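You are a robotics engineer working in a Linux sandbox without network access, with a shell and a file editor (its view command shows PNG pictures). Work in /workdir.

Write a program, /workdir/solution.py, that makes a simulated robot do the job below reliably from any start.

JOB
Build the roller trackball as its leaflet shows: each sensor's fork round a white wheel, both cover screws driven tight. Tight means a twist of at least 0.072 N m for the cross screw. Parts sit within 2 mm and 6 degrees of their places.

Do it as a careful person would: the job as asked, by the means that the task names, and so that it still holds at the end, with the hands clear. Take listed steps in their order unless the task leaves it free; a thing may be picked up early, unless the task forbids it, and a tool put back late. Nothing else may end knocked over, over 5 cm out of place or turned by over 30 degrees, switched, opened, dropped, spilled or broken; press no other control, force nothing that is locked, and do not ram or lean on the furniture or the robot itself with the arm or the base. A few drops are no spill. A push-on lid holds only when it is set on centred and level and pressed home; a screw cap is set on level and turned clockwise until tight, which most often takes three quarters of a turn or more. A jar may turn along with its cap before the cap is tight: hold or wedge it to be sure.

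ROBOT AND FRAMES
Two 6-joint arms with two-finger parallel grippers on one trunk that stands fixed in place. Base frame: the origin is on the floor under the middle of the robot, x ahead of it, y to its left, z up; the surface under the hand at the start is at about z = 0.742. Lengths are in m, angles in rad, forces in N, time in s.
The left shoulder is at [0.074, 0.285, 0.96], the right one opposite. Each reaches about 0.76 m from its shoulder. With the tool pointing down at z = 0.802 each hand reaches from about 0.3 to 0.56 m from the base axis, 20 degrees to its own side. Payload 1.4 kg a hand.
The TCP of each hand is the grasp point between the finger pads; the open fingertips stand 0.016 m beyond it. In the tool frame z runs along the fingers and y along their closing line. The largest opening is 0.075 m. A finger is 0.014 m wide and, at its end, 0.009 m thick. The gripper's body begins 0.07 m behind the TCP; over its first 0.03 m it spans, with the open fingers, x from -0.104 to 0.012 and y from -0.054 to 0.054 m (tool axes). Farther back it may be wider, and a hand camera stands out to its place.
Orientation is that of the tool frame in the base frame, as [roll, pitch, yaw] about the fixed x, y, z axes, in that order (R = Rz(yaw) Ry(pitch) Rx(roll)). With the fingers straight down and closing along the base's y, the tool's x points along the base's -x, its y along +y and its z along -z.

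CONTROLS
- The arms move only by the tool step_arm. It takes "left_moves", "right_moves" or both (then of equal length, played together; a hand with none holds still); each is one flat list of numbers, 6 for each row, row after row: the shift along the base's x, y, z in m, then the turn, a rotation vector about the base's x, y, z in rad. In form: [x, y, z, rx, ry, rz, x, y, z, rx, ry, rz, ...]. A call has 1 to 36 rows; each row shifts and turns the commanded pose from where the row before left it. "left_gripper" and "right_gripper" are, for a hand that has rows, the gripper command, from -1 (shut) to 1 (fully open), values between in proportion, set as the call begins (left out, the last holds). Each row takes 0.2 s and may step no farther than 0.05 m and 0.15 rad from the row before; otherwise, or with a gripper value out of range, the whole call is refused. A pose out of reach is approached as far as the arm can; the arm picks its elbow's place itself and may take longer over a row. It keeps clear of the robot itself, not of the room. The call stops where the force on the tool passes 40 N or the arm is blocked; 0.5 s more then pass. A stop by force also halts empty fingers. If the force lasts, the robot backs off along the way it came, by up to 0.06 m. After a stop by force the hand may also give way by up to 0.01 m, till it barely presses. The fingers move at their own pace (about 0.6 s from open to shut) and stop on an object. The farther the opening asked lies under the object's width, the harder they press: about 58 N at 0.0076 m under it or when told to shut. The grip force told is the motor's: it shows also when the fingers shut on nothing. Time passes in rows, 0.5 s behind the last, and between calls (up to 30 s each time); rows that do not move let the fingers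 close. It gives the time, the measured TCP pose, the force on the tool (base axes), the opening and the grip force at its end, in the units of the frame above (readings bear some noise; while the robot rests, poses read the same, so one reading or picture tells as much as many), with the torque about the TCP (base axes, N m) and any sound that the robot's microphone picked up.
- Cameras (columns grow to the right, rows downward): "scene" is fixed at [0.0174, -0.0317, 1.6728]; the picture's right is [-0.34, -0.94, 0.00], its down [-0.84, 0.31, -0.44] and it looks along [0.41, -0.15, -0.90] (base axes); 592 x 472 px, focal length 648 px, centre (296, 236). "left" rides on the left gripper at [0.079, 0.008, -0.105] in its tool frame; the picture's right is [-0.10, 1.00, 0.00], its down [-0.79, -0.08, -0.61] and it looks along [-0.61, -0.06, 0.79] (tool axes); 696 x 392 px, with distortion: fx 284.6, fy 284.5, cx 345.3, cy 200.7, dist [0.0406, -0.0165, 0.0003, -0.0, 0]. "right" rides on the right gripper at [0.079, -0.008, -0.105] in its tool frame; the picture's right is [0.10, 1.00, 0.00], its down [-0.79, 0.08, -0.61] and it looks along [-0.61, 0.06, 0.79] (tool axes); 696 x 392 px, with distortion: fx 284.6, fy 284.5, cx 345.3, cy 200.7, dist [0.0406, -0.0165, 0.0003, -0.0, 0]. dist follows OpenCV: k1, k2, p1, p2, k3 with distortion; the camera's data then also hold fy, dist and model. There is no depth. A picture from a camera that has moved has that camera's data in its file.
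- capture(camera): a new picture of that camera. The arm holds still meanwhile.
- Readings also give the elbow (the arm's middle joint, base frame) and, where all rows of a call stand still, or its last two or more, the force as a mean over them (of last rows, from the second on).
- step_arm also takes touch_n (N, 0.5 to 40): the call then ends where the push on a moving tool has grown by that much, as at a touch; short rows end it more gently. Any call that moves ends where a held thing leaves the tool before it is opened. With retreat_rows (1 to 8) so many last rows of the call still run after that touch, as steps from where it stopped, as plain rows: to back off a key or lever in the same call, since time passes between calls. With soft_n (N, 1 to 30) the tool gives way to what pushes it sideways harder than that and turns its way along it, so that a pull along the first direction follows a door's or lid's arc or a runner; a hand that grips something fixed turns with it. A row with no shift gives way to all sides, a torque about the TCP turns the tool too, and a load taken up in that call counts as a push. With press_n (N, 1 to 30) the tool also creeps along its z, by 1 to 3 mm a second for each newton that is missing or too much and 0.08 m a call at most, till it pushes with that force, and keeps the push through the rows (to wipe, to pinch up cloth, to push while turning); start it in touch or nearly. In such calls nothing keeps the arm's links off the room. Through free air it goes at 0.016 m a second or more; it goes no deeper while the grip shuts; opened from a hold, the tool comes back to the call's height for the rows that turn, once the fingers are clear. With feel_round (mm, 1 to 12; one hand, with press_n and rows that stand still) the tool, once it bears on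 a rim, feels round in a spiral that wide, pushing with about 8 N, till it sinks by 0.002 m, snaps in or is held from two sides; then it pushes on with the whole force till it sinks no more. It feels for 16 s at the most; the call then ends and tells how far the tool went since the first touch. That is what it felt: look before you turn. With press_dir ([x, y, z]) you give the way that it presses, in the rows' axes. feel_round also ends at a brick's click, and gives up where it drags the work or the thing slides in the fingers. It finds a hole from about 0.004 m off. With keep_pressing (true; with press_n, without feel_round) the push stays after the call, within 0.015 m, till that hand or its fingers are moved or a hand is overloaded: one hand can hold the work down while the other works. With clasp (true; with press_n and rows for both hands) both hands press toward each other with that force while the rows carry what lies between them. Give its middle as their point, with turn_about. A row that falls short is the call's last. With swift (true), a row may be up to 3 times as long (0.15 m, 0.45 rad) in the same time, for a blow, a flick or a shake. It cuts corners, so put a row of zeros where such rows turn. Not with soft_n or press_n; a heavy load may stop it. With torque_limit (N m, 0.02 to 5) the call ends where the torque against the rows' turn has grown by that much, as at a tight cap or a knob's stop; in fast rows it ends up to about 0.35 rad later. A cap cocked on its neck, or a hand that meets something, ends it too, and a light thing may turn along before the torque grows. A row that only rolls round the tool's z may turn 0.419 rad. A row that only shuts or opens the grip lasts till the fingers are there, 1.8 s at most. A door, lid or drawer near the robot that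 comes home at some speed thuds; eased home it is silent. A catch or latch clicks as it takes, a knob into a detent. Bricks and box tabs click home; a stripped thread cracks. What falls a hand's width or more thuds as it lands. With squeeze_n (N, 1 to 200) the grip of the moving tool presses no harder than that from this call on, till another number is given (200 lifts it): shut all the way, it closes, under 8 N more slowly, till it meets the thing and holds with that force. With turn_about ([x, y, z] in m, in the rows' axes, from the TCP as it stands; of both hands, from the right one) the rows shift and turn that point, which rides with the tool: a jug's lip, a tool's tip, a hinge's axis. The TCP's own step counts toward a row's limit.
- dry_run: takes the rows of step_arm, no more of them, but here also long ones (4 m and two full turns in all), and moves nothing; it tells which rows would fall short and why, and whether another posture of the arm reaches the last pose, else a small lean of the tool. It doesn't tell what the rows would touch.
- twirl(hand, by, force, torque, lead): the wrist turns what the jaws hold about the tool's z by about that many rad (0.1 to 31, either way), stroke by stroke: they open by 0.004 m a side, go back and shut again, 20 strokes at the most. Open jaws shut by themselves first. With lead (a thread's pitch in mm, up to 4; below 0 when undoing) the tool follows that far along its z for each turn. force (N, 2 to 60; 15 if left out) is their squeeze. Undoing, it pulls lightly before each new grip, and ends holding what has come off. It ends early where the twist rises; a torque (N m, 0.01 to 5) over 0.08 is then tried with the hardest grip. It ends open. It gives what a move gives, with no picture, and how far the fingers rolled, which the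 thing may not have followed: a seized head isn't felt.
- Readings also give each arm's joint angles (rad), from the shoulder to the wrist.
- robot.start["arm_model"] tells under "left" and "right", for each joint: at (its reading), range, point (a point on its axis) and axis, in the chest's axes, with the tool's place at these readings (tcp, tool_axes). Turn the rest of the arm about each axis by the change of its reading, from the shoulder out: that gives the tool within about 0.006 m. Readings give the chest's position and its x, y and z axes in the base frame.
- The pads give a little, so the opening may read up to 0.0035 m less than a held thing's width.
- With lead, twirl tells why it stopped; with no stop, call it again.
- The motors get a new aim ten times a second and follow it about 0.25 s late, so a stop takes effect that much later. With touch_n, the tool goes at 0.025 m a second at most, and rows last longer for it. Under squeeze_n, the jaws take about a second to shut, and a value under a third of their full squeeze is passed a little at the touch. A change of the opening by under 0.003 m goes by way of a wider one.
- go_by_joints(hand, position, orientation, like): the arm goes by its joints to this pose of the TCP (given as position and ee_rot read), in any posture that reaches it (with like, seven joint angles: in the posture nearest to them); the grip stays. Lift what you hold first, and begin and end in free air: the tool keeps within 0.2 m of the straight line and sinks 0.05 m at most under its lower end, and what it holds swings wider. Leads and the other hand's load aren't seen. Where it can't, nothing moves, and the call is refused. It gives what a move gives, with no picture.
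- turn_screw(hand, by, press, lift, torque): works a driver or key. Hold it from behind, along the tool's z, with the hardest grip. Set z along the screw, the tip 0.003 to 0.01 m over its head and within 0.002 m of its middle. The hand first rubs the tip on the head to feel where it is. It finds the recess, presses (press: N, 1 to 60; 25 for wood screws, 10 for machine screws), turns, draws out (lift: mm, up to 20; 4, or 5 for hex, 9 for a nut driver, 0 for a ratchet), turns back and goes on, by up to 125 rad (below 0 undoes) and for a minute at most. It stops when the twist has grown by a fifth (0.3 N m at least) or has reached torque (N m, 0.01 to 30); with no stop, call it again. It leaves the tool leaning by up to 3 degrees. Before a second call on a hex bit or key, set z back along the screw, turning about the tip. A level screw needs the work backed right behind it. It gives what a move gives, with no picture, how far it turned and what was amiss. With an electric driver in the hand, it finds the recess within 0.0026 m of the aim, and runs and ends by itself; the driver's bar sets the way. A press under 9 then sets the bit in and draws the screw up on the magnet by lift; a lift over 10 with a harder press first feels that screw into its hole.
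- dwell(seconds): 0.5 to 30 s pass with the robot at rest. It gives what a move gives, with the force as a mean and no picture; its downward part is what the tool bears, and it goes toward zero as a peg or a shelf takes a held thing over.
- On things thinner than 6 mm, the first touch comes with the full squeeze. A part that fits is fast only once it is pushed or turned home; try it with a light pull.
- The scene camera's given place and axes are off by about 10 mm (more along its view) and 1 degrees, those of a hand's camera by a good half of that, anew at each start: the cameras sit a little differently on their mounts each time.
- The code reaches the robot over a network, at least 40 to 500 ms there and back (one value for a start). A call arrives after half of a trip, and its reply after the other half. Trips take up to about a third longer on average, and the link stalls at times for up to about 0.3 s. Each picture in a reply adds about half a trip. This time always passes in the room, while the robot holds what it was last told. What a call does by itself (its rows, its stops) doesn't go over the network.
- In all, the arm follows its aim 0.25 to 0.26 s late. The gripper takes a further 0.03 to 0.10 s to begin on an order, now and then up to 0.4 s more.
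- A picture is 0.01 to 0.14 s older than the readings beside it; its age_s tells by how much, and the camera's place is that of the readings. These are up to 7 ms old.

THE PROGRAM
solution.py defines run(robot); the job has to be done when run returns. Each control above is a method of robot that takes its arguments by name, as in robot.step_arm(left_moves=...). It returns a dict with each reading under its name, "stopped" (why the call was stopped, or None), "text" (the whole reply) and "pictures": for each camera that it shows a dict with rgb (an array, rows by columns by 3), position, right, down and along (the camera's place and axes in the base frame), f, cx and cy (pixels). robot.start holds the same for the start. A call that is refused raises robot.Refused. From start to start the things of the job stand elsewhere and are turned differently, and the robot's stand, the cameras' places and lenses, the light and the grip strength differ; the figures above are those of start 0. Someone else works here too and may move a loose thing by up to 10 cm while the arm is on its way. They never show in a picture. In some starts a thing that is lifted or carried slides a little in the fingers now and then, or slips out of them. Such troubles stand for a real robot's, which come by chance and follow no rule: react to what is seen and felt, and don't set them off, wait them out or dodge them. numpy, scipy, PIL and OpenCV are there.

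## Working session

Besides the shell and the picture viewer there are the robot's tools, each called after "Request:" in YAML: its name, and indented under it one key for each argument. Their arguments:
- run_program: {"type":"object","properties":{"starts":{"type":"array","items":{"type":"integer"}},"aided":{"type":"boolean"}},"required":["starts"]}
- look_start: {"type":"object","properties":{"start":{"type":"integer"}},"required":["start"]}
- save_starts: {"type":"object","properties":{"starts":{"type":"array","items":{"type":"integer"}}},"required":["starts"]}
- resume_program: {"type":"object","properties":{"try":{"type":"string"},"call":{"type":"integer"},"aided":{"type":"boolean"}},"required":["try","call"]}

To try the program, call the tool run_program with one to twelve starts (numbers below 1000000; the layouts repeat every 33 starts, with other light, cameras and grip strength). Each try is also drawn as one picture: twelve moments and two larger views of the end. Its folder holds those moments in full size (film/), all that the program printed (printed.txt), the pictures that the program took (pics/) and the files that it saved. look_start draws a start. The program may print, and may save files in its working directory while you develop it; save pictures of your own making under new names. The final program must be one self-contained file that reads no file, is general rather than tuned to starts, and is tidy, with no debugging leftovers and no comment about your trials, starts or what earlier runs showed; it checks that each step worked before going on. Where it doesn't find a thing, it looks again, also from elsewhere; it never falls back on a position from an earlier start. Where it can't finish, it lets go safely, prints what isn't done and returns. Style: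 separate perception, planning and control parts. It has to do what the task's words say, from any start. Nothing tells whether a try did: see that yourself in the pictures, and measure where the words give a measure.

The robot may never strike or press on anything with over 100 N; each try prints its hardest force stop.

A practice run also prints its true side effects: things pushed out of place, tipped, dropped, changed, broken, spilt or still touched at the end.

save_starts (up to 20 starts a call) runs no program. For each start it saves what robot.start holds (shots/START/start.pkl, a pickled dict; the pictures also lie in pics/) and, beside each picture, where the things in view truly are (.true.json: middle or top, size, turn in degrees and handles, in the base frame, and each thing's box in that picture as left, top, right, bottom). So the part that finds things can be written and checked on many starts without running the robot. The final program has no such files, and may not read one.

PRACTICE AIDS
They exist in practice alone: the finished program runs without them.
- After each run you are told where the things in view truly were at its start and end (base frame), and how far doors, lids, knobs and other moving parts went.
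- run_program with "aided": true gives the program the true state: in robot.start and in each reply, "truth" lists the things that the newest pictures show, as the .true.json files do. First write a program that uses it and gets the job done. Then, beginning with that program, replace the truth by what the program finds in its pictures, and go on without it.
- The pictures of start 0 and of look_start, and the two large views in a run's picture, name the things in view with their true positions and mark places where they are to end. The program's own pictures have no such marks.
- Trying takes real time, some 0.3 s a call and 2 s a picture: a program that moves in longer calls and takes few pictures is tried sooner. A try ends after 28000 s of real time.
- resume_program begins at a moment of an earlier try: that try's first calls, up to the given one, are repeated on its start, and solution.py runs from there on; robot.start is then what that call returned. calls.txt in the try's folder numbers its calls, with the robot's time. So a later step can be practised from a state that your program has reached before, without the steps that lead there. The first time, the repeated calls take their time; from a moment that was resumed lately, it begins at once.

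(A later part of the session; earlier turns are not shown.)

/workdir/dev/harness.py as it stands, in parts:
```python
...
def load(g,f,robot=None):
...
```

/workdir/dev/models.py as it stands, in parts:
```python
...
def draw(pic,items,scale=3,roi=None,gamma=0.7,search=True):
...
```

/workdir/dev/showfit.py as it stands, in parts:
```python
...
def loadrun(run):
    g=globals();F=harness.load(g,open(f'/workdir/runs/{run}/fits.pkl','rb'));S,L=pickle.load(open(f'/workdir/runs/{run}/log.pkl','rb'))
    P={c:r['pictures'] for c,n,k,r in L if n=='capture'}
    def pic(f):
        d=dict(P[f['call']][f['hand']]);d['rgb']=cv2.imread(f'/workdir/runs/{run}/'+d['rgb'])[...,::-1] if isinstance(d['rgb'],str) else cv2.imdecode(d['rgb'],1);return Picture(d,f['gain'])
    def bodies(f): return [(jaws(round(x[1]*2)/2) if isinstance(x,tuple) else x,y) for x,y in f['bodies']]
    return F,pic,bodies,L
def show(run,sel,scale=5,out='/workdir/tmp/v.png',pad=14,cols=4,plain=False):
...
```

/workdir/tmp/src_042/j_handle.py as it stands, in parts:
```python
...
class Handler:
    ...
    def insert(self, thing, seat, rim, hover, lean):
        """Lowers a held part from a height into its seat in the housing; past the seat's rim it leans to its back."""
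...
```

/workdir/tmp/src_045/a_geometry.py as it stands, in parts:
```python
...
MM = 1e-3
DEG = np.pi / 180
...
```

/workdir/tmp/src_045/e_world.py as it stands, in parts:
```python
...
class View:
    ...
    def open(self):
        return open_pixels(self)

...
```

```bash
cd /workdir; sed -n '121,$p' src/h_plan.py
```

```text
def symmetries_of(shape):
    """The turns of a part that make no difference to how it sits."""
    spins = [turn(x=tilt * DEG) for tilt in (-24, -12, 0, 12, 24)]
    if shape in (ENCODER, IDLER):
        return spins + [turn(z=np.pi) @ spin for spin in spins if shape is IDLER]
    return [turn(z=yaw * DEG) for yaw in range(0, 360, {BALL: 15, SCREW: 15, COVER: 180}.get(shape, 360))]


class Planner:
    """Judges poses by reach and clearance, and chooses grips and ways."""

    ROOM = 14 * MM
    HOVER = 35 * MM
    SCREW_REACH = 0.385
    PLACES = list(itertools.product(np.arange(0.26, 0.47, 0.025), np.arange(-0.385, 0.15, 0.025)))
    # The room that the fingers need round a thing on the table.
    BERTHS = {DRIVER: 24 * MM, SENSOR: 15 * MM, ENCODER: 10 * MM, IDLER: 10 * MM, SCREW: 10 * MM, BALL: 15 * MM}

    def __init__(self, world, survey):
        self.world, self.survey = world, survey
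        self.barred = []

    def clearance(self, points, skipped=None, added=()):
        """For each set of points, the least distance from the table, the things on it and the wall."""
        cloud = points.reshape(-1, 3)
        cells, levels = CHART.cells(cloud), cloud[:, 2] - TABLE
        heights = self.survey.heights[cells]
        gaps = np.min([(levels - heights) * np.where(heights > 0.04, 0.35, 1), np.maximum(self.survey.margins[cells] / 3, levels - 0.045),
                       np.minimum(cloud[:, 1] - self.survey.wall, self.ROOM)], 0)
        low = np.flatnonzero(levels < 0.09)
        for thing in [*self.world.present(), *added]:
            if not isinstance(thing.root(), Hand) and skipped not in (thing, thing.root()):
                gaps[low] = np.minimum(gaps[low], thing.shape.gap(apply(inverse(thing.where()), cloud[low]), self.ROOM))
        return gaps.reshape(points.shape[:-1]).min(-1)

    def distance_from(self, hand, points):
        """For each set of points, how far it keeps from a hand and what that holds, beyond a margin."""
        bodies = [(hand_solid(hand.name, round(hand.opening / MM)), hand.where())]
        bodies += [(thing.shape, thing.where()) for thing in self.world.present() if thing.carrier is hand]
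        gaps = np.min([shape.gap(apply(inverse(frame), points.reshape(-1, 3)), 2 * self.ROOM) for shape, frame in bodies], 0)
        return gaps.reshape(points.shape[:-1]).min(-1) - self.ROOM

    def reach_cost(self, hand, joints):
        """Grows toward the joints' limits, the robot's own stand and postures found barred; infinite beyond reach."""
        read = hand.read_of(joints)
        leeway, costs = hand.chain.leeway(read), np.full(joints.shape[:-1], np.inf)
        within = leeway > 0.06
        points = apply(hand.chain.tool_at(read[within]), np.vstack([finger_skin(75)[::40], np.vstack(body_skins(hand.name))[::2]]))
        stand = np.maximum(points[..., 0] - 0.162, points[..., 2] - 0.858).min(-1)
        costs[within] = (np.maximum(0.3 - leeway[within], 0) / 0.15) ** 2 \
            + np.where(stand > 0.006, (np.maximum(0.033 - stand, 0) / 0.014) ** 2, np.inf)
        for posture in [posture for owner, posture in self.barred if owner is hand]:
            costs += 8 * np.exp(-(np.abs(joints - posture).max(-1) / 0.25) ** 2)
        return costs

    def ease(self, hand, tools, lift=HOVER):
        """The cost of reaching each of some tool poses from a height above it."""
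        costs = 8 * (1 + tools[:, 2, 2])
        costs[(tools[:, 2, :3] @ hand_hull(hand.name).T).min(1) + tools[:, 2, 3] < TABLE - 2 * MM] = np.inf
        within = np.flatnonzero(np.isfinite(costs))
        joints = hand.chain.solve(tools[within])
        reach = self.reach_cost(hand, joints)
        near = np.isfinite(reach)
        reach[near] = np.maximum(reach[near], self.reach_cost(hand, hand.chain.solve(shift(z=lift) @ tools[within[near]])))
        costs[within] += reach + 0.15 * joints[:, 5] ** 2
        return costs

    def room_cost(self, hand, tool, grip, thing, added=(), rise=0.0):
        """The cost of the narrow places round a hand that takes or leaves a thing."""
        cloud = np.vstack([finger_skin(round(grip.width / MM)), hand_skin(hand.name, round(grip.opening / MM))])
        room = self.clearance(apply(tool, cloud) + rise * UP, thing, added)
        return (max(6 * MM - room, 0) / (2 * MM)) ** 2 if room > (-3 if thing.carrier is hand else 0.5) * MM else np.inf

    def takings(self, thing, hands=HANDS, exact=True):
        """The (cost, hand, grip) by which a thing can be taken, or the grip that holds it now."""
        if isinstance(thing.carrier, Hand):
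            grip = Grip(inverse(thing.frame), thing.grip.width, thing.grip.opening, short=thing.grip.short)
            return [] if exact and thing.grip.play else [(0.0, thing.carrier, grip)]
        grips = [grip for grip in grips_of(thing.shape) if not (exact and grip.play)]
        tools = thing.where() @ np.array([grip.frame for grip in grips])
        found = [(cost + grip.cost + self.room_cost(hand, tool, grip, thing), hand, grip)
                 for hand in (self.world.hands[name] for name in hands)
                 for cost, tool, grip in zip(self.ease(hand, tools), tools, grips) if cost < 12]
        return [taking for taking in found if np.isfinite(taking[0])]

    def transfer(self, thing, seats, extra=0.0, lift=HOVER, hands=HANDS, exact=True):
        """The best (cost, hand, grip, seat's index) for bringing a thing to one of some seats."""
        seats = np.array(seats)
        options = [(cost, hand, grip, index) for taking, hand, grip in self.takings(thing, hands, exact)
                   for index, cost in enumerate(taking + extra + self.ease(hand, seats @ grip.frame, lift)) if cost < np.inf]
        best = (np.inf, None, None, None)
        for cost, hand, grip, index in sorted(options, key=lambda option: option[0])[:400]:
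            if cost < best[0] - 0.3:
                cost += self.room_cost(hand, seats[index] @ grip.frame, grip, thing, rise=grip.short * exact)
                best = min(best, (cost, hand, grip, index), key=lambda option: option[0])
        return best

    def neighbours(self, thing):
        return [other for other in self.world.present() if other.carrier is None and other is not thing]

    def overlaps(self, thing, poses, others, lying=np.eye(4)):
        """For level poses of a thing that lies in some way: whether it would leave bare table or take the room of other things."""
        taken = ~self.survey.bare | (self.survey.heights > 0) if others is None else footprint(others, self.BERTHS.get(others.shape, 0))
        corners, margin = apply(lying, thing.shape.corners), self.BERTHS.get(thing.shape, 0) + 5 * MM
        low, high = corners.min(0) - margin, corners.max(0) + margin
        base = np.array([(x, y, 0) for x in np.linspace(low[0], high[0], 17) for y in np.linspace(low[1], high[1], 17)])
        return taken[CHART.cells(apply(poses, base))].any(1)

    def free_poses(self, thing, others, lying=np.eye(4), places=PLACES, yaws=np.arange(0, 360, 30) * DEG):
        """The poses, of some places and yaws, at which a thing would lie on bare table and clear of some others."""
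        poses = np.array([flat(*place, yaw) for place in places for yaw in yaws])
        for other in [None, *others]:
            poses = poses[~self.overlaps(thing, poses, other, lying)]
        return poses @ lying

    def landings(self, thing, others, lying, takers):
        """Free poses for a thing that lies in some way, and the least cost of going on from each by one of some (cost, hand, grip)."""
        poses = self.free_poses(thing, others, lying)
        costs = np.array([cost + self.ease(hand, poses @ grip.frame) for cost, hand, grip in takers] + [np.full(len(poses), np.inf)])
        onward = costs.min(0) + 2 * np.linalg.norm(poses[:, :2, 3] - thing.where()[:2, 3], axis=1)
        for index in np.flatnonzero(np.isfinite(onward)):
            _, hand, grip = takers[costs[:, index].argmin()]
            onward[index] += self.room_cost(hand, poses[index] @ grip.frame, grip, thing)
        return poses, onward

    def relay(self, thing, seats, reserved=()):
        """Where to set a part down so that it can be taken anew by a grip that suits one of some seats, and the cost from there on."""
        others, usual, present = [*self.neighbours(thing), *reserved], RESTINGS[thing.shape][0][0], resting_of(thing)
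        pairs, takers = list(itertools.product(self.world.hands.values(), grips_of(thing.shape))), []
        for hand, grip in pairs:
            costs = grip.cost + self.ease(hand, seats @ grip.frame)
            for index in np.argsort(costs)[:6] if not grip.play else ():
                if costs[index] < 8:
                    room = 0 if reserved else self.room_cost(hand, seats[index] @ grip.frame, grip, thing, rise=grip.short)
                    takers.append((costs[index] + room, hand, grip))
        poses, onward = self.landings(thing, others, usual, sorted(takers, key=lambda taker: taker[0])[:150 if thing.shape is SCREW else 40])
        if present is not usual:
            # The hand cannot quite stand up what has fallen over: it sets it down leaning, or first turns it where it can.
            leans = [resting(thing.shape, turn(x * DEG, y * DEG)) for x, y in ((12, 0), (-12, 0), (0, 12), (0, -12))]
            turned, further = self.landings(thing, others, present, [(25, hand, grip) for hand, grip in pairs if grip.play and grip.frame[2, 2] < -0.6])
            poses = np.concatenate([poses @ inverse(usual) @ lean for lean in leans] + [turned])
            onward = np.r_[np.tile(onward, len(leans)), further]
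        if not np.isfinite(onward).any():
            raise Trouble(f"no place to regrip the {thing.name}")
        return poses[np.isfinite(onward)], onward[np.isfinite(onward)]

    def fitting_costs(self, thing, seat, fitted, moves):
        """The cost of bringing a part to its seat among fitted ones, for each of some moves of the housing."""
        costs = np.full(len(moves), np.inf)
        takings = sorted(self.takings(thing), key=lambda taking: taking[0])
        for name in HANDS:
            hand, options = self.world.hands[name], []
            for cost, _, grip in [taking for taking in takings if taking[1] is hand][:16]:
                for symmetry in symmetries_of(thing.shape):
                    tool = seat @ symmetry @ grip.frame
                    options.append((cost + self.room_cost(hand, tool, grip, thing, fitted), tool))
            for cost, tool in sorted(options, key=lambda option: option[0])[:30]:
                open_to_gain = cost < costs
                costs[open_to_gain] = np.minimum(costs[open_to_gain], cost + self.ease(hand, moves[open_to_gain] @ tool))
        return costs

    def stations(self, housing, groups):
        """Poses for the housing, its own first; what the job costs at each; and what stands in the way there.

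        Groups are (parts, seats).
        """
        here, others = housing.where(), self.neighbours(housing)
        places = [here[:2, 3], *itertools.product(np.arange(0.27, 0.42, 0.02), np.arange(-0.3, 0.0, 0.02))]
        poses = np.array([here @ turn(z=k * np.pi / 2) for k in range(4)] + list(self.free_poses(
            housing, [other for other in others if other.shape not in (SENSOR, COVER)], np.eye(4), places, yaw_of(here) + np.arange(0, 360, 15) * DEG)))
        crowded = np.array([self.overlaps(housing, poses, other) for other in others])
        crowded[[other.shape is not DRIVER for other in others], :4] = False
        costs = (np.maximum(self.screw_reach(poses) - self.SCREW_REACH, 0) / 0.016) ** 2 \
            + (np.maximum(0.31 - poses[:, 0, 3], 0) / 0.022) ** 2 + [8 if other.shape is SENSOR else 12 for other in others] @ crowded
        kept = np.r_[0, 1 + np.argsort(costs[1:])[:500]]
        poses, costs = poses[kept], costs[kept]
        obstacles = [[other for other, flag in zip(others, flags) if flag and other.shape is not DRIVER] for flags in crowded.T[kept]]
        fitted, moves = [], poses @ inverse(here)
        for parts, seats in groups:
            fitted += [Thing("fitted", parts[0].shape, seat, housing) for seat in seats]
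            table = [[np.minimum(self.fitting_costs(part, here @ seat, [other for other in fitted if other.frame is not seat], moves),
                                 8 if part.shape is SENSOR else 50) for seat in seats] for part in parts]
            costs += np.min([sum(row[index] for row, index in zip(table, order))
                             for order in itertools.permutations(range(len(seats)), len(parts))], 0)
        return poses, costs, obstacles

    def screw_reach(self, poses):
        """How far the farther screw is from the right arm's base, for poses of the housing."""
        holes = apply(poses, np.c_[SCREW_HOLES, (0, 0)] * MM)
        return np.linalg.norm((holes - self.world.hands["right"].chain.base)[..., :2], axis=-1).max(-1)

    def vantages(self, place):
        """Hands and their poses, the best first, for close looks at a place from different sides."""
        sights = [(x, z, yaw, pitch) for x in (0, 35, 70) for z in (60, 95, 130) for yaw in range(0, 360, 30)
                  for pitch in (-10, 10, 30)]
        tools = np.array([tool_down(*place, yaw, pitch) @ spot(-x, 0, -z) for x, z, yaw, pitch in sights])
        options = [(cost + z / 25 + x / 70 + 0.5 * (hand.name == "left"), hand, tool) for hand in self.world.hands.values()
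                   for cost, tool, (x, z, _, _) in zip(self.ease(hand, tools, 0), tools, sights) if cost < np.inf]
        taken = []
        for _, hand, tool in sorted(options, key=lambda option: option[0]):
            sight = unit((tool @ hand.mount)[:3, 3] - place)
            past_stand = place[0] + sight[0] / sight[2] * (0.87 - place[2]) > min(0.175, place[0])
            if past_stand and all(sight @ other < np.cos(25 * DEG) for other in taken) \
                    and self.clearance(apply(tool, hand_skin(hand.name, 75))) > 0.9 * self.ROOM:
                taken.append(sight)
                yield hand, tool

    def side_views(self, thing, tip, drop):
        """Poses, the best first, from which the free hand sees the tip of a held thing and the housing under it."""
        holder, hand, housing = thing.carrier, self.world.other(thing.carrier), self.world.things["housing"]
        target = apply(holder.where(), tip)
        marks = apply(thing.where(), thing.shape.points)
        marks = marks[np.linalg.norm(marks - target, axis=1) < 0.06]
        marks = marks[::1 + len(marks) // 60]
        eyes = np.array([target + rotation((0, 0, bearing * DEG)) @ rotation((0, -rise * DEG, 0)) @ [distance, 0, 0]
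                         for bearing in range(0, 360, 20) for rise in (27, 36, 46, 56) for distance in (0.16, 0.19, 0.225, 0.27)])
        across = np.linalg.norm(np.cross(unit(eyes - target), unit(apply(holder.where(), holder.mount[:3, 3]) - target)), axis=1)
        clear = np.array([np.mean(holder.shape().cast(eye, unit(points - eye))[0] > np.linalg.norm(points - eye, axis=1))
                          for points in [apply(inverse(holder.where()), marks)] for eye in apply(inverse(holder.where()), eyes)])
        blur = np.linalg.norm(eyes - target, axis=1) / 0.04 / np.maximum(across * clear, 0.01)
        turns = np.array([(turn(z=yaw * DEG) @ turn(x=tilt * DEG) @ tool_down(0, 0, 0, 0, pitch) @ hand.mount)[:3, :3]
                          for yaw in range(0, 360, 20) for pitch in (-15, 5, 25) for tilt in (-25, 0, 25)])
        aims = np.einsum("tij,ei->etj", turns, unit(target - eyes))
        eye, way = np.nonzero((aims[..., 2] > 0.72) & (blur[:, None] < 25))
        cameras = np.tile(np.eye(4), (len(eye), 1, 1))
        cameras[:, :3, :3], cameras[:, :3, 3] = turns[way], eyes[eye]
        tools, view = cameras @ inverse(hand.mount), View(hand, hand.first_picture)
        costs = blur[eye] + self.reach_cost(hand, hand.chain.solve(tools))
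        for points, weight in ((marks, 20), (apply(housing.where(), housing.shape.points[::40]), 6)):
            costs += weight * (1 - view.takes_in((points - eyes[eye, None]) @ turns[way]).mean(1))
        wrists = apply(tools, hand.chain.wrist[None])[:, 0]
        apart = wrists - apply(holder.where(), holder.chain.wrist)
        costs += (np.maximum(0.22 - np.linalg.norm(apart[:, :2], axis=1), 0) / 0.02) ** 2
        costs[apart[:, 1] / hand.chain.base[1] < 0.25] = np.inf
        for index in np.argsort(costs)[:min(1500, np.sum(costs < 35))]:
            cloud = apply(tools[index], hand_skin(hand.name, 75))
            if costs[index] < np.inf and self.clearance(cloud) > 0.9 * self.ROOM \
                    and self.distance_from(holder, np.vstack([cloud, cloud + drop * UP])) > 0.9 * self.ROOM:
                costs[np.linalg.norm(wrists - wrists[index], axis=1) < 0.03] = np.inf
                yield tools[index]

    def lifted(self, hand, joints, height):
        """Joint angles that raise the tool, drawing it in toward the shoulder where the reach needs it."""
        tool = hand.chain.tool_at(joints)
        inward = unit((hand.chain.base - tool[:3, 3]) * [1, 1, 0])
        ways = [(1, 0), (1, 0.4), (1, 0.8), (1, 1.4), (0.5, 0.7), (0.5, 1.4), (0.2, 0.6), (0, 0)]
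        tries = hand.chain.solve(np.array([pose(height * (up * UP + share * inward)) @ tool for up, share in ways]))
        return tries[(np.minimum(self.reach_cost(hand, tries), 50) + [0, 0.5, 1, 1.5, 4, 5, 8, 12]
                      + 100 * (hand.chain.leeway(hand.read_of(tries)) < 0)).argmin()]

    def driving(self, hand, tip, place):
        """The tool's pose, at the start of half a turn, that has a held driver's tip at a place and the wrist over it."""
        outward, axis = unit((place - hand.chain.base) * [1, 1, 0]), unit(tip - hand.chain.wrist)
        upright = tool_down(0, 0, 0, np.arctan2(outward[1], outward[0]) / DEG + 90) \
            @ turn(*np.cross(axis, UP) / np.sinc(np.arccos(axis[2]) / np.pi))
        tools = np.array([pose(place) @ turn(*np.cross(outward, UP) * lean * DEG) @ upright @ pose(-tip) for lean in np.arange(0, 4, 0.5)])
        leeway = hand.chain.leeway(hand.read_of(hand.chain.solve(tools)))
        return tools[np.minimum(leeway, 0.09).argmax()]

    def ways(self, hand, goal):
        """Lists of joint angles to pass through, the best first, from where a hand is to a goal and clear of everything."""
        if hand.chain.leeway(hand.read_of(goal)) < -0.02:
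            return []
        start, opening = hand.joints(), round(hand.opening / MM)
        cloud = [hand_skin(hand.name, opening)[::2]]
        cloud += [apply(thing.frame, thing.shape.points[::1 + len(thing.shape.points) // 150])
                  for thing in self.world.present() if thing.carrier is hand]
        home = hand.chain.solve(pose(hand.chain.base) @ turn(z=(start[0] + goal[0]) / 2) @ tool_down(0.29, 0, 0.93))
        home[5] = (start[5] + goal[5]) / 2
        found = []
        for height, detour in itertools.chain(itertools.product((0, 0.03, 0.06, 0.1), [[]]), [(0.04, [home])]):
            stations = [start, self.lifted(hand, start, height), *detour, self.lifted(hand, goal, height), goal] \
                if height else [start, goal]
            path = np.vstack([np.linspace(a, b, 3 + int(np.abs(b - a).max() / 0.06)) for a, b in zip(stations, stations[1:])])
            swept = apply(hand.chain.tool_at(path), np.vstack(cloud))
            room = np.minimum(self.clearance(swept), self.distance_from(self.world.other(hand), swept))
            allowed = min(room[0], room[-1], self.ROOM)
            if room.min() > min(allowed, 2 * MM) - MM:
                found.append((20 * height + len(detour) + np.maximum(allowed - room, 0).max() / (2 * MM)
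                              + 3 * np.isinf(self.reach_cost(hand, path[2:-1])).any(), stations[1:]))
        return [stations for _, stations in sorted(found, key=lambda way: way[0])]
```

```bash
cd /workdir; t(){ echo "== $1 #$2"; grep -B$3 -A1 "^!! #$2 " runs/046_start$1/trace.txt | cut -c1-135; }; t 155 64 8; t 152 83 7; t 164 144 7; t 160 187 6; t 163 135 6; grep -h "^!!" runs/046_start{147,152,164,145,158}/trace.txt | grep -i "ball\|housing" | cut -c1-100
```

```text
== 155 #64
  #59 obs rest ok 0.83 n642 [-1.1 0.3 0.9 0.1 0.1 -0.0]
  #59 obs housing ok 0.67 n1087 [-1.5 -1.7 0.8 -0.1 0.1 0.2]
== 2 fit the encoder rollers (call 59, t 132, real 372)
  take encoder roller 2 left tool z [0.34, 0.05, -0.94] x [-0.93, -0.14, -0.34]
  #61 r move17 err [1.0 -0.9 -0.5 -0.3 -0.4 0.1] at [ 261.  -340.9  979.5]
  #63 l move22 err [2.1 -1.7 1.1 -0.4 -0.5 0.1] at [521.6  22.5 806.4]
  #64 obs rest ok 0.27 n231 [4.1 5.0 -20.3 1.8 1.0 0.5]
  #64 ins encoder roller 2 FAIL 0.00 n0 [0.0 0.0 0.0 0.0 0.0 0.0]
!! #64 fit the encoder rollers: the encoder roller 2 is not where it was expected
   in fit_all > fit_one_of > take > locate
== 152 #83
  #78 l move10 err [3.4 -1.2 5.7 -0.4 -0.6 0.1] at [502.9 -32.3 776. ]
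  #79 obs rest ok 0.44 n323 [0.7 0.2 0.6 0.0 0.0 -0.0]
  #79 ins encoder roller 1 ok 0.41 n106 [-0.1 0.0 -0.1 -0.0 -0.3 -0.8]
  #80 l move1 err [1.8 -1.0 4.6 -0.3 -0.1 -0.0] at [501.8 -32.7 774.8]
  #81 l move1 err [-0.1 1.0 1.9 0.1 -0.1 -0.3] at [499.9 -30.6 772.2]
  #82 l move1 err [-1.7 2.0 -4.6 0.3 0.2 0.1] at [498.3 -29.6 765.6]
  #83 l move7 err [0.3 -0.2 2.7 -0.2 -0.4 -0.0] at [498.6 -29.7 803.4]
!! #83 fit the encoder rollers: the encoder roller 1 is not where it was expected
   in fit_all > fit_one_of > take
== 164 #144
  #139 r move10 err [-1.2 -0.5 1.1 0.1 0.1 0.1] at [503.4   5.4 771.6]
  #140 obs rest ok 0.88 n872 [0.0 -0.8 -0.4 -0.1 0.1 -0.1]
  #140 ins idler roller ok 0.61 n148 [-0.4 -0.2 0.4 -0.0 -0.4 -0.3]
  #141 r move1 err [0.5 0.0 0.4 0.0 -0.0 0.1] at [504.4   5.6 772.2]
  #142 r move1 err [-1.6 -1.6 -2.6 -0.3 0.3 -0.1] at [502.4   3.9 768.3]
  #143 r move1 err [3.7 2.6 5.0 0.7 -0.7 0.1] at [507.9   8.1 775.7]
  #144 r move7 err [0.0 0.0 0.0 -0.1 0.0 0.1] at [507.9   8.2 810.7]
!! #144 fit the idler roller: the idler roller is not where it was expected
   in fit_all > fit_one_of > take
== 160 #187
  #182 obs housing ok 0.65 n811 [-0.1 0.1 0.0 -0.0 0.0 0.1]
  seats sensor 2: 0.64 n97 | 0.67 n97 | 0.70 n75 | 0.70 n74
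  take sensor 1 right tool z [0.17, -0.03, -0.98] x [-0.96, 0.2, -0.17]
  #184 l move14 err [1.1 0.5 1.6 0.2 -0.4 0.1] at [251.1 420.5 981.6]
  #186 r move20 err [-0.2 0.3 0.1 -0.0 0.1 0.0] at [ 508.3 -120.7  809.5]
  #187 obs sensor 1 FAIL 0.27 n29 [-4.0 -1.0 -2.7 0.1 0.4 -0.3]
!! #187 fit the sensors: the sensor 1 is not where it was expected
   in fit_sensors > fit_all > fit_one_of > take > locate
== 163 #135
  seats idler roller: 0.74 n149 | 0.73 n153 | 0.63 n123 | 0.57 n93
== 4 fit the sensors (call 129, t 274, real 505)
  take sensor 2 right tool z [-0.0, 0.17, -0.98] x [-0.01, 0.98, 0.17]
  #131 l move19 err [0.9 0.1 0.6 -0.1 -0.4 -0.2] at [250.9 420.  980.6]
  #134 r move27 err [2.4 0.4 1.5 -0.0 -0.7 -0.1] at [ 579.3 -214.   811.2]
  #135 obs sensor 2 FAIL 0.00 n0 [0.0 0.0 0.0 0.0 0.0 0.0]
!! #135 fit the sensors: the sensor 2 is not where it was expected
   in fit_sensors > fit_all > fit_one_of > take > locate
!! #267 set the ball in: the ball is not where it was expected
!! #282 set the ball in: the ball is not where it was expected
!! #330 put the cover on: the housing is not where it was expected
!! #228 set the ball in: the ball is not where it was expected
!! #243 set the ball in: the ball is not where it was expected
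!! #256 set the ball in: the ball is not where it was expected
!! #306 set the ball in: the ball is not where it was expected
!! #318 set the ball in: the ball is not where it was expected
!! #331 set the ball in: the ball is not where it was expected
!! #278 put the cover on: the housing is not where it was expected
!! #31 find the parts: cannot find the screwdriver and the ball and the sensor 1 and the sensor 2
!! #313 put the cover on: the housing is not where it was expected
```

```bash
cd /workdir; cat tmp/tru.py | head -12; cat > tmp/moved.py <<'E'
import sys,pickle,numpy as np
# things whose true place jumped between two pictures
for run in sys.argv[1:]:
    st,L=pickle.load(open(f'/workdir/runs/{run}/log.pkl','rb'));last={};out=[]
    for c,n,k,r in L:
        for t in r.get('truth',[]):
            if any(w in t['name'] for w in('screw ','roller','screw')) and 'driver' not in t['name']: continue
            key=t['name'];p=np.array(t['centre']);seen=last.setdefault(key,[])
            if seen and min(np.linalg.norm(p-q) for _,q in seen)>0.012 and p[2]<0.785 and 'cable' not in key and len(seen)<9: out.append(f"{key}#{c}{(p*1e3).round().astype(int).tolist()}")
            if not seen or min(np.linalg.norm(p-q) for _,q in seen)>0.012: seen.append((c,p))
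    print(run,' '.join(o for o in out if int(o.split('#')[1].split('[')[0])>35)[:600])
E
python tmp/moved.py 046_start155 046_start160 046_start163; t(){ echo "== $1 #$2"; grep -B$3 -A1 "^!! #$2 " runs/046_start$1/trace.txt | cut -c1-135; }; t 147 267 6; t 152 228 5;  t 164 306 6; t 147 330 5; t 145 278 5; t 158 313 5
```

```text
import sys,pickle
# run name-part calls
S,L=pickle.load(open(f'/workdir/runs/{sys.argv[1]}/log.pkl','rb'));cs=[int(c) for c in sys.argv[3].split(',')]
for c,n,k,r in L:
    if c in cs:
        print(c,[{a:b for a,b in t.items() if a not in('name','box','boxes','pictures')} for t in r.get('truth',[]) if sys.argv[2] in t['name']])
046_start155 trackball housing#50[315, -26, 782] trackball housing#55[335, -68, 765]
046_start160 trackball housing#54[312, -23, 780] trackball housing#59[343, -19, 769] optical fork sensor#171[362, 26, 775] optical fork sensor#178[361, 24, 762] optical fork sensor#213[316, -53, 776] red ball#246[346, -18, 784] blue screwdriver#412[306, 48, 750]
046_start163 optical fork sensor#133[519, -169, 756] optical fork sensor#192[352, 10, 776] optical fork sensor#261[349, 9, 762] red ball#321[331, -34, 783]
== 147 #267
  #262 obs ball ok 1.05 n39 [-0.1 -0.1 0.6 0.0 -0.1 -0.0]
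  #263 r move1 err [0.2 1.0 2.6 0.1 -0.3 0.1] at [ 555.4 -110.8  783.9]
  #264 r move1 err [-1.2 -0.3 -1.3 -0.1 0.2 0.0] at [ 553.8 -112.1  780. ]
  #265 r move1 err [-0.9 -0.6 -0.9 0.0 0.2 0.1] at [ 554.2 -112.3  780.3]
  #266 r move1 err [4.5 1.2 4.3 0.3 -0.8 0.0] at [ 559.5 -110.5  785.5]
  #267 r move7 err [0.1 0.3 -0.3 -0.1 0.1 -0.0] at [ 559.6 -110.2  820.2]
!! #267 set the ball in: the ball is not where it was expected
   in fit_all > fit_one_of > take
== 152 #228
  #224 obs ball ok 0.50 n19 [-0.2 -0.5 0.6 0.1 0.0 0.3]
  #225 r move1 err [0.1 0.3 -0.3 0.1 0.1 -0.3] at [ 548.2 -201.8  779. ]
  #226 r move1 err [1.2 0.3 1.0 -0.0 -0.4 0.2] at [ 549.3 -201.9  781. ]
  #227 r move1 err [-3.8 -0.9 -3.5 -0.1 0.6 0.1] at [ 544.3 -203.   776.4]
  #228 r move7 err [-0.6 -0.1 0.2 -0.0 -0.2 -0.1] at [ 543.7 -203.1  811.6]
!! #228 set the ball in: the ball is not where it was expected
   in fit_all > fit_one_of > take
== 164 #306
  #301 obs ball ok 0.93 n34 [0.0 -0.3 0.3 0.5 -0.4 0.0]
  #302 r move1 err [-0.6 0.3 2.2 0.0 0.3 0.1] at [548.4 -58.8 783.9]
  #303 r move1 err [1.8 1.0 1.5 0.1 -0.4 0.0] at [550.9 -58.1 782.6]
  #304 r move1 err [-1.0 -0.4 -0.4 -0.1 0.1 -0.1] at [548.3 -59.3 780.4]
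  #305 r move1 err [2.6 1.7 3.1 0.3 -0.5 0.1] at [551.7 -57.3 783.6]
  #306 r move7 err [2.2 0.9 5.6 0.4 -0.8 -0.0] at [553.9 -56.4 824.2]
!! #306 set the ball in: the ball is not where it was expected
   in fit_all > fit_one_of > take
== 147 #330
  #327 held cover 0.62 n363 | 0.63 n364 -> [-0.3 0.1 0.1 -0.2 0.1 -0.0]
  #329 r move18 err [0.8 1.1 3.9 0.1 -0.7 0.2] at [352.2 -58.8 863.3]
  #330 obs rest ok 0.89 n839 [-3.0 -1.0 -0.1 -0.1 0.3 0.1]
  #330 obs screwdriver ok 0.87 n51 [0.1 0.1 -0.1 -0.0 -0.0 -0.0]
  #330 obs housing FAIL 0.38 n156 [-0.3 -0.4 0.2 -0.0 -0.0 -0.0]
!! #330 put the cover on: the housing is not where it was expected
   in close > fit_all > fit_one_of > run > enter > align > watch_housing
== 145 #278
  #276 r move11 err [0.5 1.1 1.9 0.1 -0.2 0.1] at [306.1 -66.6 811.8]
  #277 obs screwdriver ok 0.62 n195 [-0.4 -0.2 0.3 -0.0 -0.1 0.1]
  #277 obs housing FAIL 0.16 n62 [0.6 0.2 0.2 0.0 0.0 -0.1]
  #278 obs screwdriver ok 0.61 n201 [0.2 0.1 -0.0 0.0 0.0 0.0]
  #278 obs housing FAIL 0.37 n158 [-0.0 -0.0 -0.2 0.0 -0.0 0.0]
!! #278 put the cover on: the housing is not where it was expected
   in close > fit_all > fit_one_of > run > enter > align > watch_housing
== 158 #313
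  #311 r move11 err [1.2 -0.7 0.8 -0.2 0.1 0.3] at [273.6 -39.  812.2]
  #312 obs screwdriver ok 0.57 n150 [-0.2 -0.5 0.1 -0.0 0.2 -0.2]
  #312 obs housing FAIL 0.30 n81 [-1.1 -0.4 -0.9 -0.1 0.1 0.3]
  #313 obs screwdriver ok 0.63 n232 [-0.2 -0.1 0.1 0.0 0.1 0.0]
  #313 obs housing FAIL 0.31 n127 [0.1 -0.2 -0.4 -0.1 0.0 -0.0]
!! #313 put the cover on: the housing is not where it was expected
   in close > fit_all > fit_one_of > run > enter > align > watch_housing
```

```bash
cd /workdir; cat dev/showfit.py | head -30; python - <<'E'
import sys;sys.path.insert(0,'/workdir/dev')
from showfit import *
show('046_start155',[('rest',64)],plain=True)
E
python tmp/tru.py 046_start155 rest 59,64,66 | cut -c1-300; grep -n "obs rest" runs/046_start155/trace.txt | head -22 | cut -c1-90
```

```text
"""usage: showfit.py run name call,call,... [scale]: draws fits of a run"""
import sys;sys.path.insert(0,'/workdir/dev')
from lib import *
import harness
def loadrun(run):
    g=globals();F=harness.load(g,open(f'/workdir/runs/{run}/fits.pkl','rb'));S,L=pickle.load(open(f'/workdir/runs/{run}/log.pkl','rb'))
    P={c:r['pictures'] for c,n,k,r in L if n=='capture'}
    def pic(f):
        d=dict(P[f['call']][f['hand']]);d['rgb']=cv2.imread(f'/workdir/runs/{run}/'+d['rgb'])[...,::-1] if isinstance(d['rgb'],str) else cv2.imdecode(d['rgb'],1);return Picture(d,f['gain'])
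    def bodies(f): return [(jaws(round(x[1]*2)/2) if isinstance(x,tuple) else x,y) for x,y in f['bodies']]
    return F,pic,bodies,L
def show(run,sel,scale=5,out='/workdir/tmp/v.png',pad=14,cols=4,plain=False):
    F,pic,bodies,L=loadrun(run);ims=[]
    for name,c in sel:
        for f in F:
            if f['call']==c and f['name'].startswith(name):
                p=pic(f);px=p.project(apply(f['frame'],f['shape'].corners));roi=[*np.maximum(px.min(0)-pad,0).astype(int),*(px.max(0)+pad).astype(int)]
                s=min(scale,420/max(roi[2]-roi[0],roi[3]-roi[1]))
                for n in ((0,1) if plain else (1,)):
                    im=draw(p,[(f['shape'],f['frame'],f['up'])]+bodies(f),s,roi,show=n) if n else cv2.resize((255*np.clip(p.rgb[roi[1]:roi[3],roi[0]:roi[2],::-1],0,1)**.7).astype(np.uint8),None,fx=s,fy=s,interpolation=cv2.INTER_CUBIC)
                    cv2.putText(im,f'#{c}',(2,14),0,.5,(0,255,255),1);ims.append(im)
                break
    h=max(i.shape[0] for i in ims);w=max(i.shape[1] for i in ims);cols=min(cols,len(ims));rows=-(-len(ims)//cols);M=np.zeros((rows*h,cols*w,3),np.uint8)
    for k,i in enumerate(ims): M[k//cols*h:k//cols*h+i.shape[0],k%cols*w:k%cols*w+i.shape[1]]=i
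    cv2.imwrite(out,M)
if __name__=='__main__':
    show(sys.argv[1],[(sys.argv[2],int(c)) for c in sys.argv[3].split(',')],plain=len(sys.argv)>4)
59 [{'centre': [0.529, -0.024, 0.751], 'size': [0.224, 0.104, 0.019], 'yaw': -82.0, 'tilt': 0, 'foot_top_z': [0.742, 0.761]}]
64 [{'centre': [0.529, -0.024, 0.751], 'size': [0.224, 0.104, 0.019], 'yaw': -82.0, 'tilt': 0, 'foot_top_z': [0.742, 0.761]}]
66 []
16:  #8 obs rest ok 0.71 n981 [-0.2 0.2 0.2 0.0 -0.0 0.0]
17:  #11 obs rest ok 0.72 n952 [0.9 0.1 0.4 0.0 -0.0 -0.1]
18:  #14 obs rest ok 0.73 n1084 [2.6 0.0 -0.6 -0.1 -0.2 -0.1]
21:  #17 obs rest ok 0.76 n798 [0.4 0.1 0.5 0.1 -0.0 -0.0]
29:  #36 obs rest ok 0.74 n657 [0.5 -1.3 -1.3 -0.5 -0.0 -0.1]
33:  #39 obs rest ok 0.85 n717 [-0.4 -0.5 -0.9 -0.1 0.0 -0.0]
38:  #42 obs rest ok 0.81 n727 [1.1 -1.5 -1.4 -0.4 -0.1 0.1]
54:  #54 obs rest ok 0.83 n557 [-0.9 -1.3 -2.1 -0.5 0.2 -0.1]
60:  #59 obs rest ok 0.83 n642 [-1.1 0.3 0.9 0.1 0.1 -0.0]
66:  #64 obs rest ok 0.27 n231 [4.1 5.0 -20.3 1.8 1.0 0.5]
72:  #69 obs rest ok 0.69 n547 [0.6 0.8 0.8 0.2 0.1 -0.2]
76:  #72 obs rest ok 0.58 n295 [-0.3 -0.9 -0.7 -0.2 0.0 -0.1]
82:  #77 obs rest FAIL 0.27 n249 [-2.7 -2.6 -4.8 -0.3 0.5 0.3]
100:  #85 obs rest ok 0.92 n455 [0.2 0.1 0.1 0.0 0.0 -0.1]
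103:  #88 obs rest ok 0.82 n825 [0.2 0.0 0.5 0.1 -0.0 -0.0]
104:  #91 obs rest ok 0.77 n784 [-0.3 -0.2 0.1 -0.0 0.0 0.0]
107:  #94 obs rest ok 0.80 n728 [0.2 0.1 0.7 0.1 0.1 -0.0]
113:  #111 obs rest FAIL 0.24 n243 [-0.5 -5.8 -4.0 -0.4 0.4 -0.2]
116:  #114 obs rest FAIL 0.06 n44 [-10.0 2.2 -4.7 -0.0 1.5 0.7]
120:  #119 obs rest ok 0.68 n430 [-0.2 -0.4 0.4 -0.1 0.0 -0.1]
124:  #122 obs rest ok 0.73 n507 [-0.2 -0.1 -1.0 -0.2 0.1 -0.0]
129:  #125 obs rest ok 0.85 n542 [-0.0 0.1 -0.2 -0.1 0.0 -0.0]
```

View /workdir/tmp/v.png

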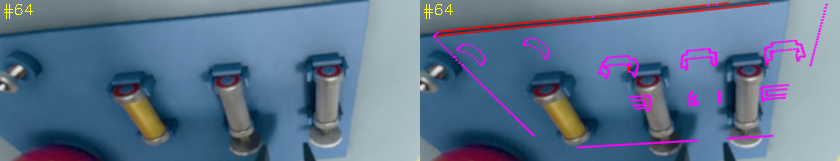

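```bash
cd /workdir; sed -n 17,64p runs/046_start155/trace.txt | cut -c1-100 | grep -v "move1 " | head -44; cat > tmp/t93.py <<'E'
import sys;sys.path.insert(0,'/workdir/dev')
from showfit import *
F,pic,bodies,L=loadrun('046_start155');ims=[]
for c in (64,77,111,114):
    f=[f for f in F if f['call']==c and f['name']=='rest'][0];p=pic(f)
    print(c,f['hand'],np.sqrt(np.diag(f['spread']))/np.array([MM]*3+[DEG]*3))
    ims.append(draw(p,[(f['shape'],f['guess'],f['up'])]+bodies(f),1,[0,0,696,392],show=1))
cv2.imwrite('/workdir/tmp/v.png',np.vstack([np.hstack(ims[:2]),np.hstack(ims[2:])]))
E
python tmp/t93.py; sed -n '/^def fit_shape/,$p' src/d_match.py
```

```text
  #11 obs rest ok 0.72 n952 [0.9 0.1 0.4 0.0 -0.0 -0.1]
  #14 obs rest ok 0.73 n1084 [2.6 0.0 -0.6 -0.1 -0.2 -0.1]
  #17 obs housing ok 0.80 n1218 [0.0 0.7 0.1 0.0 0.0 -0.1]
  #17 obs cover ok 0.78 n464 [-0.8 -0.1 -1.1 -0.1 0.1 -0.1]
  #17 obs rest ok 0.76 n798 [0.4 0.1 0.5 0.1 -0.0 -0.0]
  #17 obs screwdriver ok 0.84 n296 [-0.1 -0.1 0.6 0.0 -0.1 -0.0]
  #20 obs housing ok 0.80 n1472 [-0.8 -1.0 0.0 -0.1 0.1 0.1]
  #20 obs cover ok 0.71 n444 [-0.0 0.0 0.2 -0.0 -0.1 0.1]
  #20 obs screwdriver ok 0.81 n322 [-0.0 0.5 -0.3 0.0 -0.1 -0.1]
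  #28 obs cover FAIL 0.54 n264 [21.8 1.2 10.8 3.8 -1.8 -4.2]
  #33 l move16 err [0.1 0.2 -0.8 0.0 0.0 0.0] at [250.1 420.2 979.2]
  #35 r move18 err [-0.6 1.4 2.1 0.4 -0.2 -0.1] at [ 553.2 -100.5  826. ]
  #36 obs rest ok 0.74 n657 [0.5 -1.3 -1.3 -0.5 -0.0 -0.1]
  #36 identify [579.8 -87.  772. ] ball x1 1.18 - e1.37 [579.7 -88.2 773.5 -2.1 -1.1 3.9]
  #36 obs ball ok 1.38 n49 [-0.0 -0.0 0.0 1.0 -1.7 0.4]
  #38 r move8 err [0.1 0.6 0.1 0.1 -0.1 0.2] at [427.9 -23.5 823.2]
  #39 obs rest ok 0.85 n717 [-0.4 -0.5 -0.9 -0.1 0.0 -0.0]
  #39 obs screwdriver ok 0.84 n235 [1.6 1.5 -2.4 -0.0 -0.4 -0.3]
  #39 identify [436.8 -18.9 764. ] sensor 1 x1 1.15 L e1.08 [437.0 -15.7 742.3 1.9 0.7 -161.0] | 1.1
  #39 obs sensor 1 ok 1.03 n178 [0.1 -0.0 -0.1 -0.0 0.0 0.2]
  #41 r move8 err [-0.1 -0.6 0.2 -0.2 0.1 -0.1] at [433.5  40.4 823.3]
  #42 obs rest ok 0.81 n727 [1.1 -1.5 -1.4 -0.4 -0.1 0.1]
  #42 obs screwdriver ok 0.65 n179 [0.6 0.5 -0.5 -0.0 -0.1 -0.1]
  #42 identify [442.7  46.2 764. ] sensor 2 x1 1.15 L e1.06 [446.6 50.3 741.8 1.6 1.3 -158.9] | 1.01
  #42 obs sensor 2 ok 1.03 n180 [0.5 0.3 -0.0 -0.0 0.0 -0.1]
== 1 place the housing (call 42, t 89, real 289)
  take housing right tool z [-0.0, -0.0, -1.0] x [-0.67, -0.74, 0.0]
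  #44 r move11 err [-0.3 1.5 0.5 0.1 -0.2 -0.2] at [367.6 -53.2 802.6]
  #45 obs screwdriver ok 0.74 n189 [0.4 0.8 2.4 0.2 -0.3 0.2]
  #45 obs housing ok 0.73 n1144 [-1.4 0.5 -0.2 -0.1 0.1 -0.3]
  #46 r move9 err [-0.7 -0.3 -0.4 -0.1 0.3 0.0] at [366.7 -54.  766.7]
  #47 obs housing ok 0.63 n886 [-0.1 0.5 -0.4 0.0 0.1 -0.0]
  #49 jaws 0 -> 5.7 51.9N
  #50 r move7 err [-3.2 -1.9 0.6 -0.4 0.9 -0.0] at [364.7 -55.6 787.9]
  #51 held housing 0.67 n911 | 0.65 n888 -> [-0.2 -0.1 0.2 -0.1 0.1 -0.3]
  #53 r move12 err [-0.7 -2.9 2.8 -0.8 -0.1 -0.1] at [402.4 -61.2 790.2]
  #54 obs rest ok 0.83 n557 [-0.9 -1.3 -2.1 -0.5 0.2 -0.1]
  #54 held housing 0.61 n831 | 0.61 n825
  #55 r move5 err [-2.4 -1.9 0.6 -0.4 0.4 0.3] at [400.6 -60.2 772. ]
  #56 r move6 push err [-0.6 -0.5 2.1 0.1 0.3 0.0] at [402.4 -58.8 768.5]
  #57 jaws 0.0137 -> 13.5 0.0N
  #58 r move9 err [1.4 1.7 0.5 0.4 -0.4 0.0] at [403.9 -56.7 804.1]
  #59 obs rest ok 0.83 n642 [-1.1 0.3 0.9 0.1 0.1 -0.0]
  #59 obs housing ok 0.67 n1087 [-1.5 -1.7 0.8 -0.1 0.1 0.2]
64 left [19.31 19.98 23.44  3.63  3.65  3.62]
77 left [6.67 7.75 9.54 1.58 1.47 1.  ]
111 left [6.54 7.92 9.47 1.62 1.47 1.06]
114 left [4.17 4.98 6.21 1.15 1.31 0.67]
def fit_shape(picture, shape, guess, spread, others=(), up=None, reach=6, start=None):
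    """Refines a guessed pose; spread is its uncertainty (six values or a covariance, own frame)."""
    up = guess[:3, 2] if up is None else up
    prior = np.linalg.inv(np.diag(np.square(spread)) if np.ndim(spread) == 1 else spread)
    frame, swell = guess if start is None else start, 0.0
    for stage, (width, blur) in enumerate([(4, 1.0) if reach else (2, 0.6), (2.5, 0.6), (1.5, 0.0), (1.5, 0.0)]):
        edges = Edges(picture, shape, frame, others, up)
        if len(edges.index) < 8:
            return Fit(guess)
        slid = np.zeros(len(edges.index))
        if stage == 0 and reach > 2:
            slide = edges.best_shift(reach)
            edges.pixels, slid = edges.pixels + slide, edges.normals @ slide
        edges.search(width, blur)
        polarity = np.where(edges.shiny, 0, edges.change.sum(1) / np.sqrt(3))
        noise = 0.25 * np.sqrt(1 + len(edges.index) / 25) * (1 + blur)
        for iteration in range(5):
            residuals, slopes = edges.misfit(frame)
            residuals = residuals + swell * polarity
            judged = residuals + slid if iteration == 0 else residuals
            weights = edges.weights / (1 + (judged / (0.3 * width)) ** 2) ** 2 / noise ** 2
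            slopes = np.c_[slopes, polarity]
            normal = slopes.T @ (slopes * weights[:, None])
            pull = slopes.T @ (residuals * weights) + np.r_[prior @ step_of(inverse(guess) @ frame), swell * 25]
            normal[6, 6] += 25
            information = normal[:6, :6] - np.outer(normal[6, :6], normal[6, :6]) / normal[6, 6]
            normal[:6, :6] += prior
            step = -np.linalg.solve(normal, pull)
            frame, swell = frame @ nudge(step), swell + step[6]
    found = edges.weights * (np.abs(residuals) < 0.8)
    return Fit(frame, information, found.mean() / shape.clarity, found.sum())


def refit(picture, shape, guess, spread, others, up, reach, start=None):
    """Fits once with a wide search and, where that was wide, again from its result."""
    fit = fit_shape(picture, shape, guess, spread, others, up, reach, start)
    return fit_shape(picture, shape, guess, spread, others, up, 3, fit.frame) if reach > 4 else fit
```

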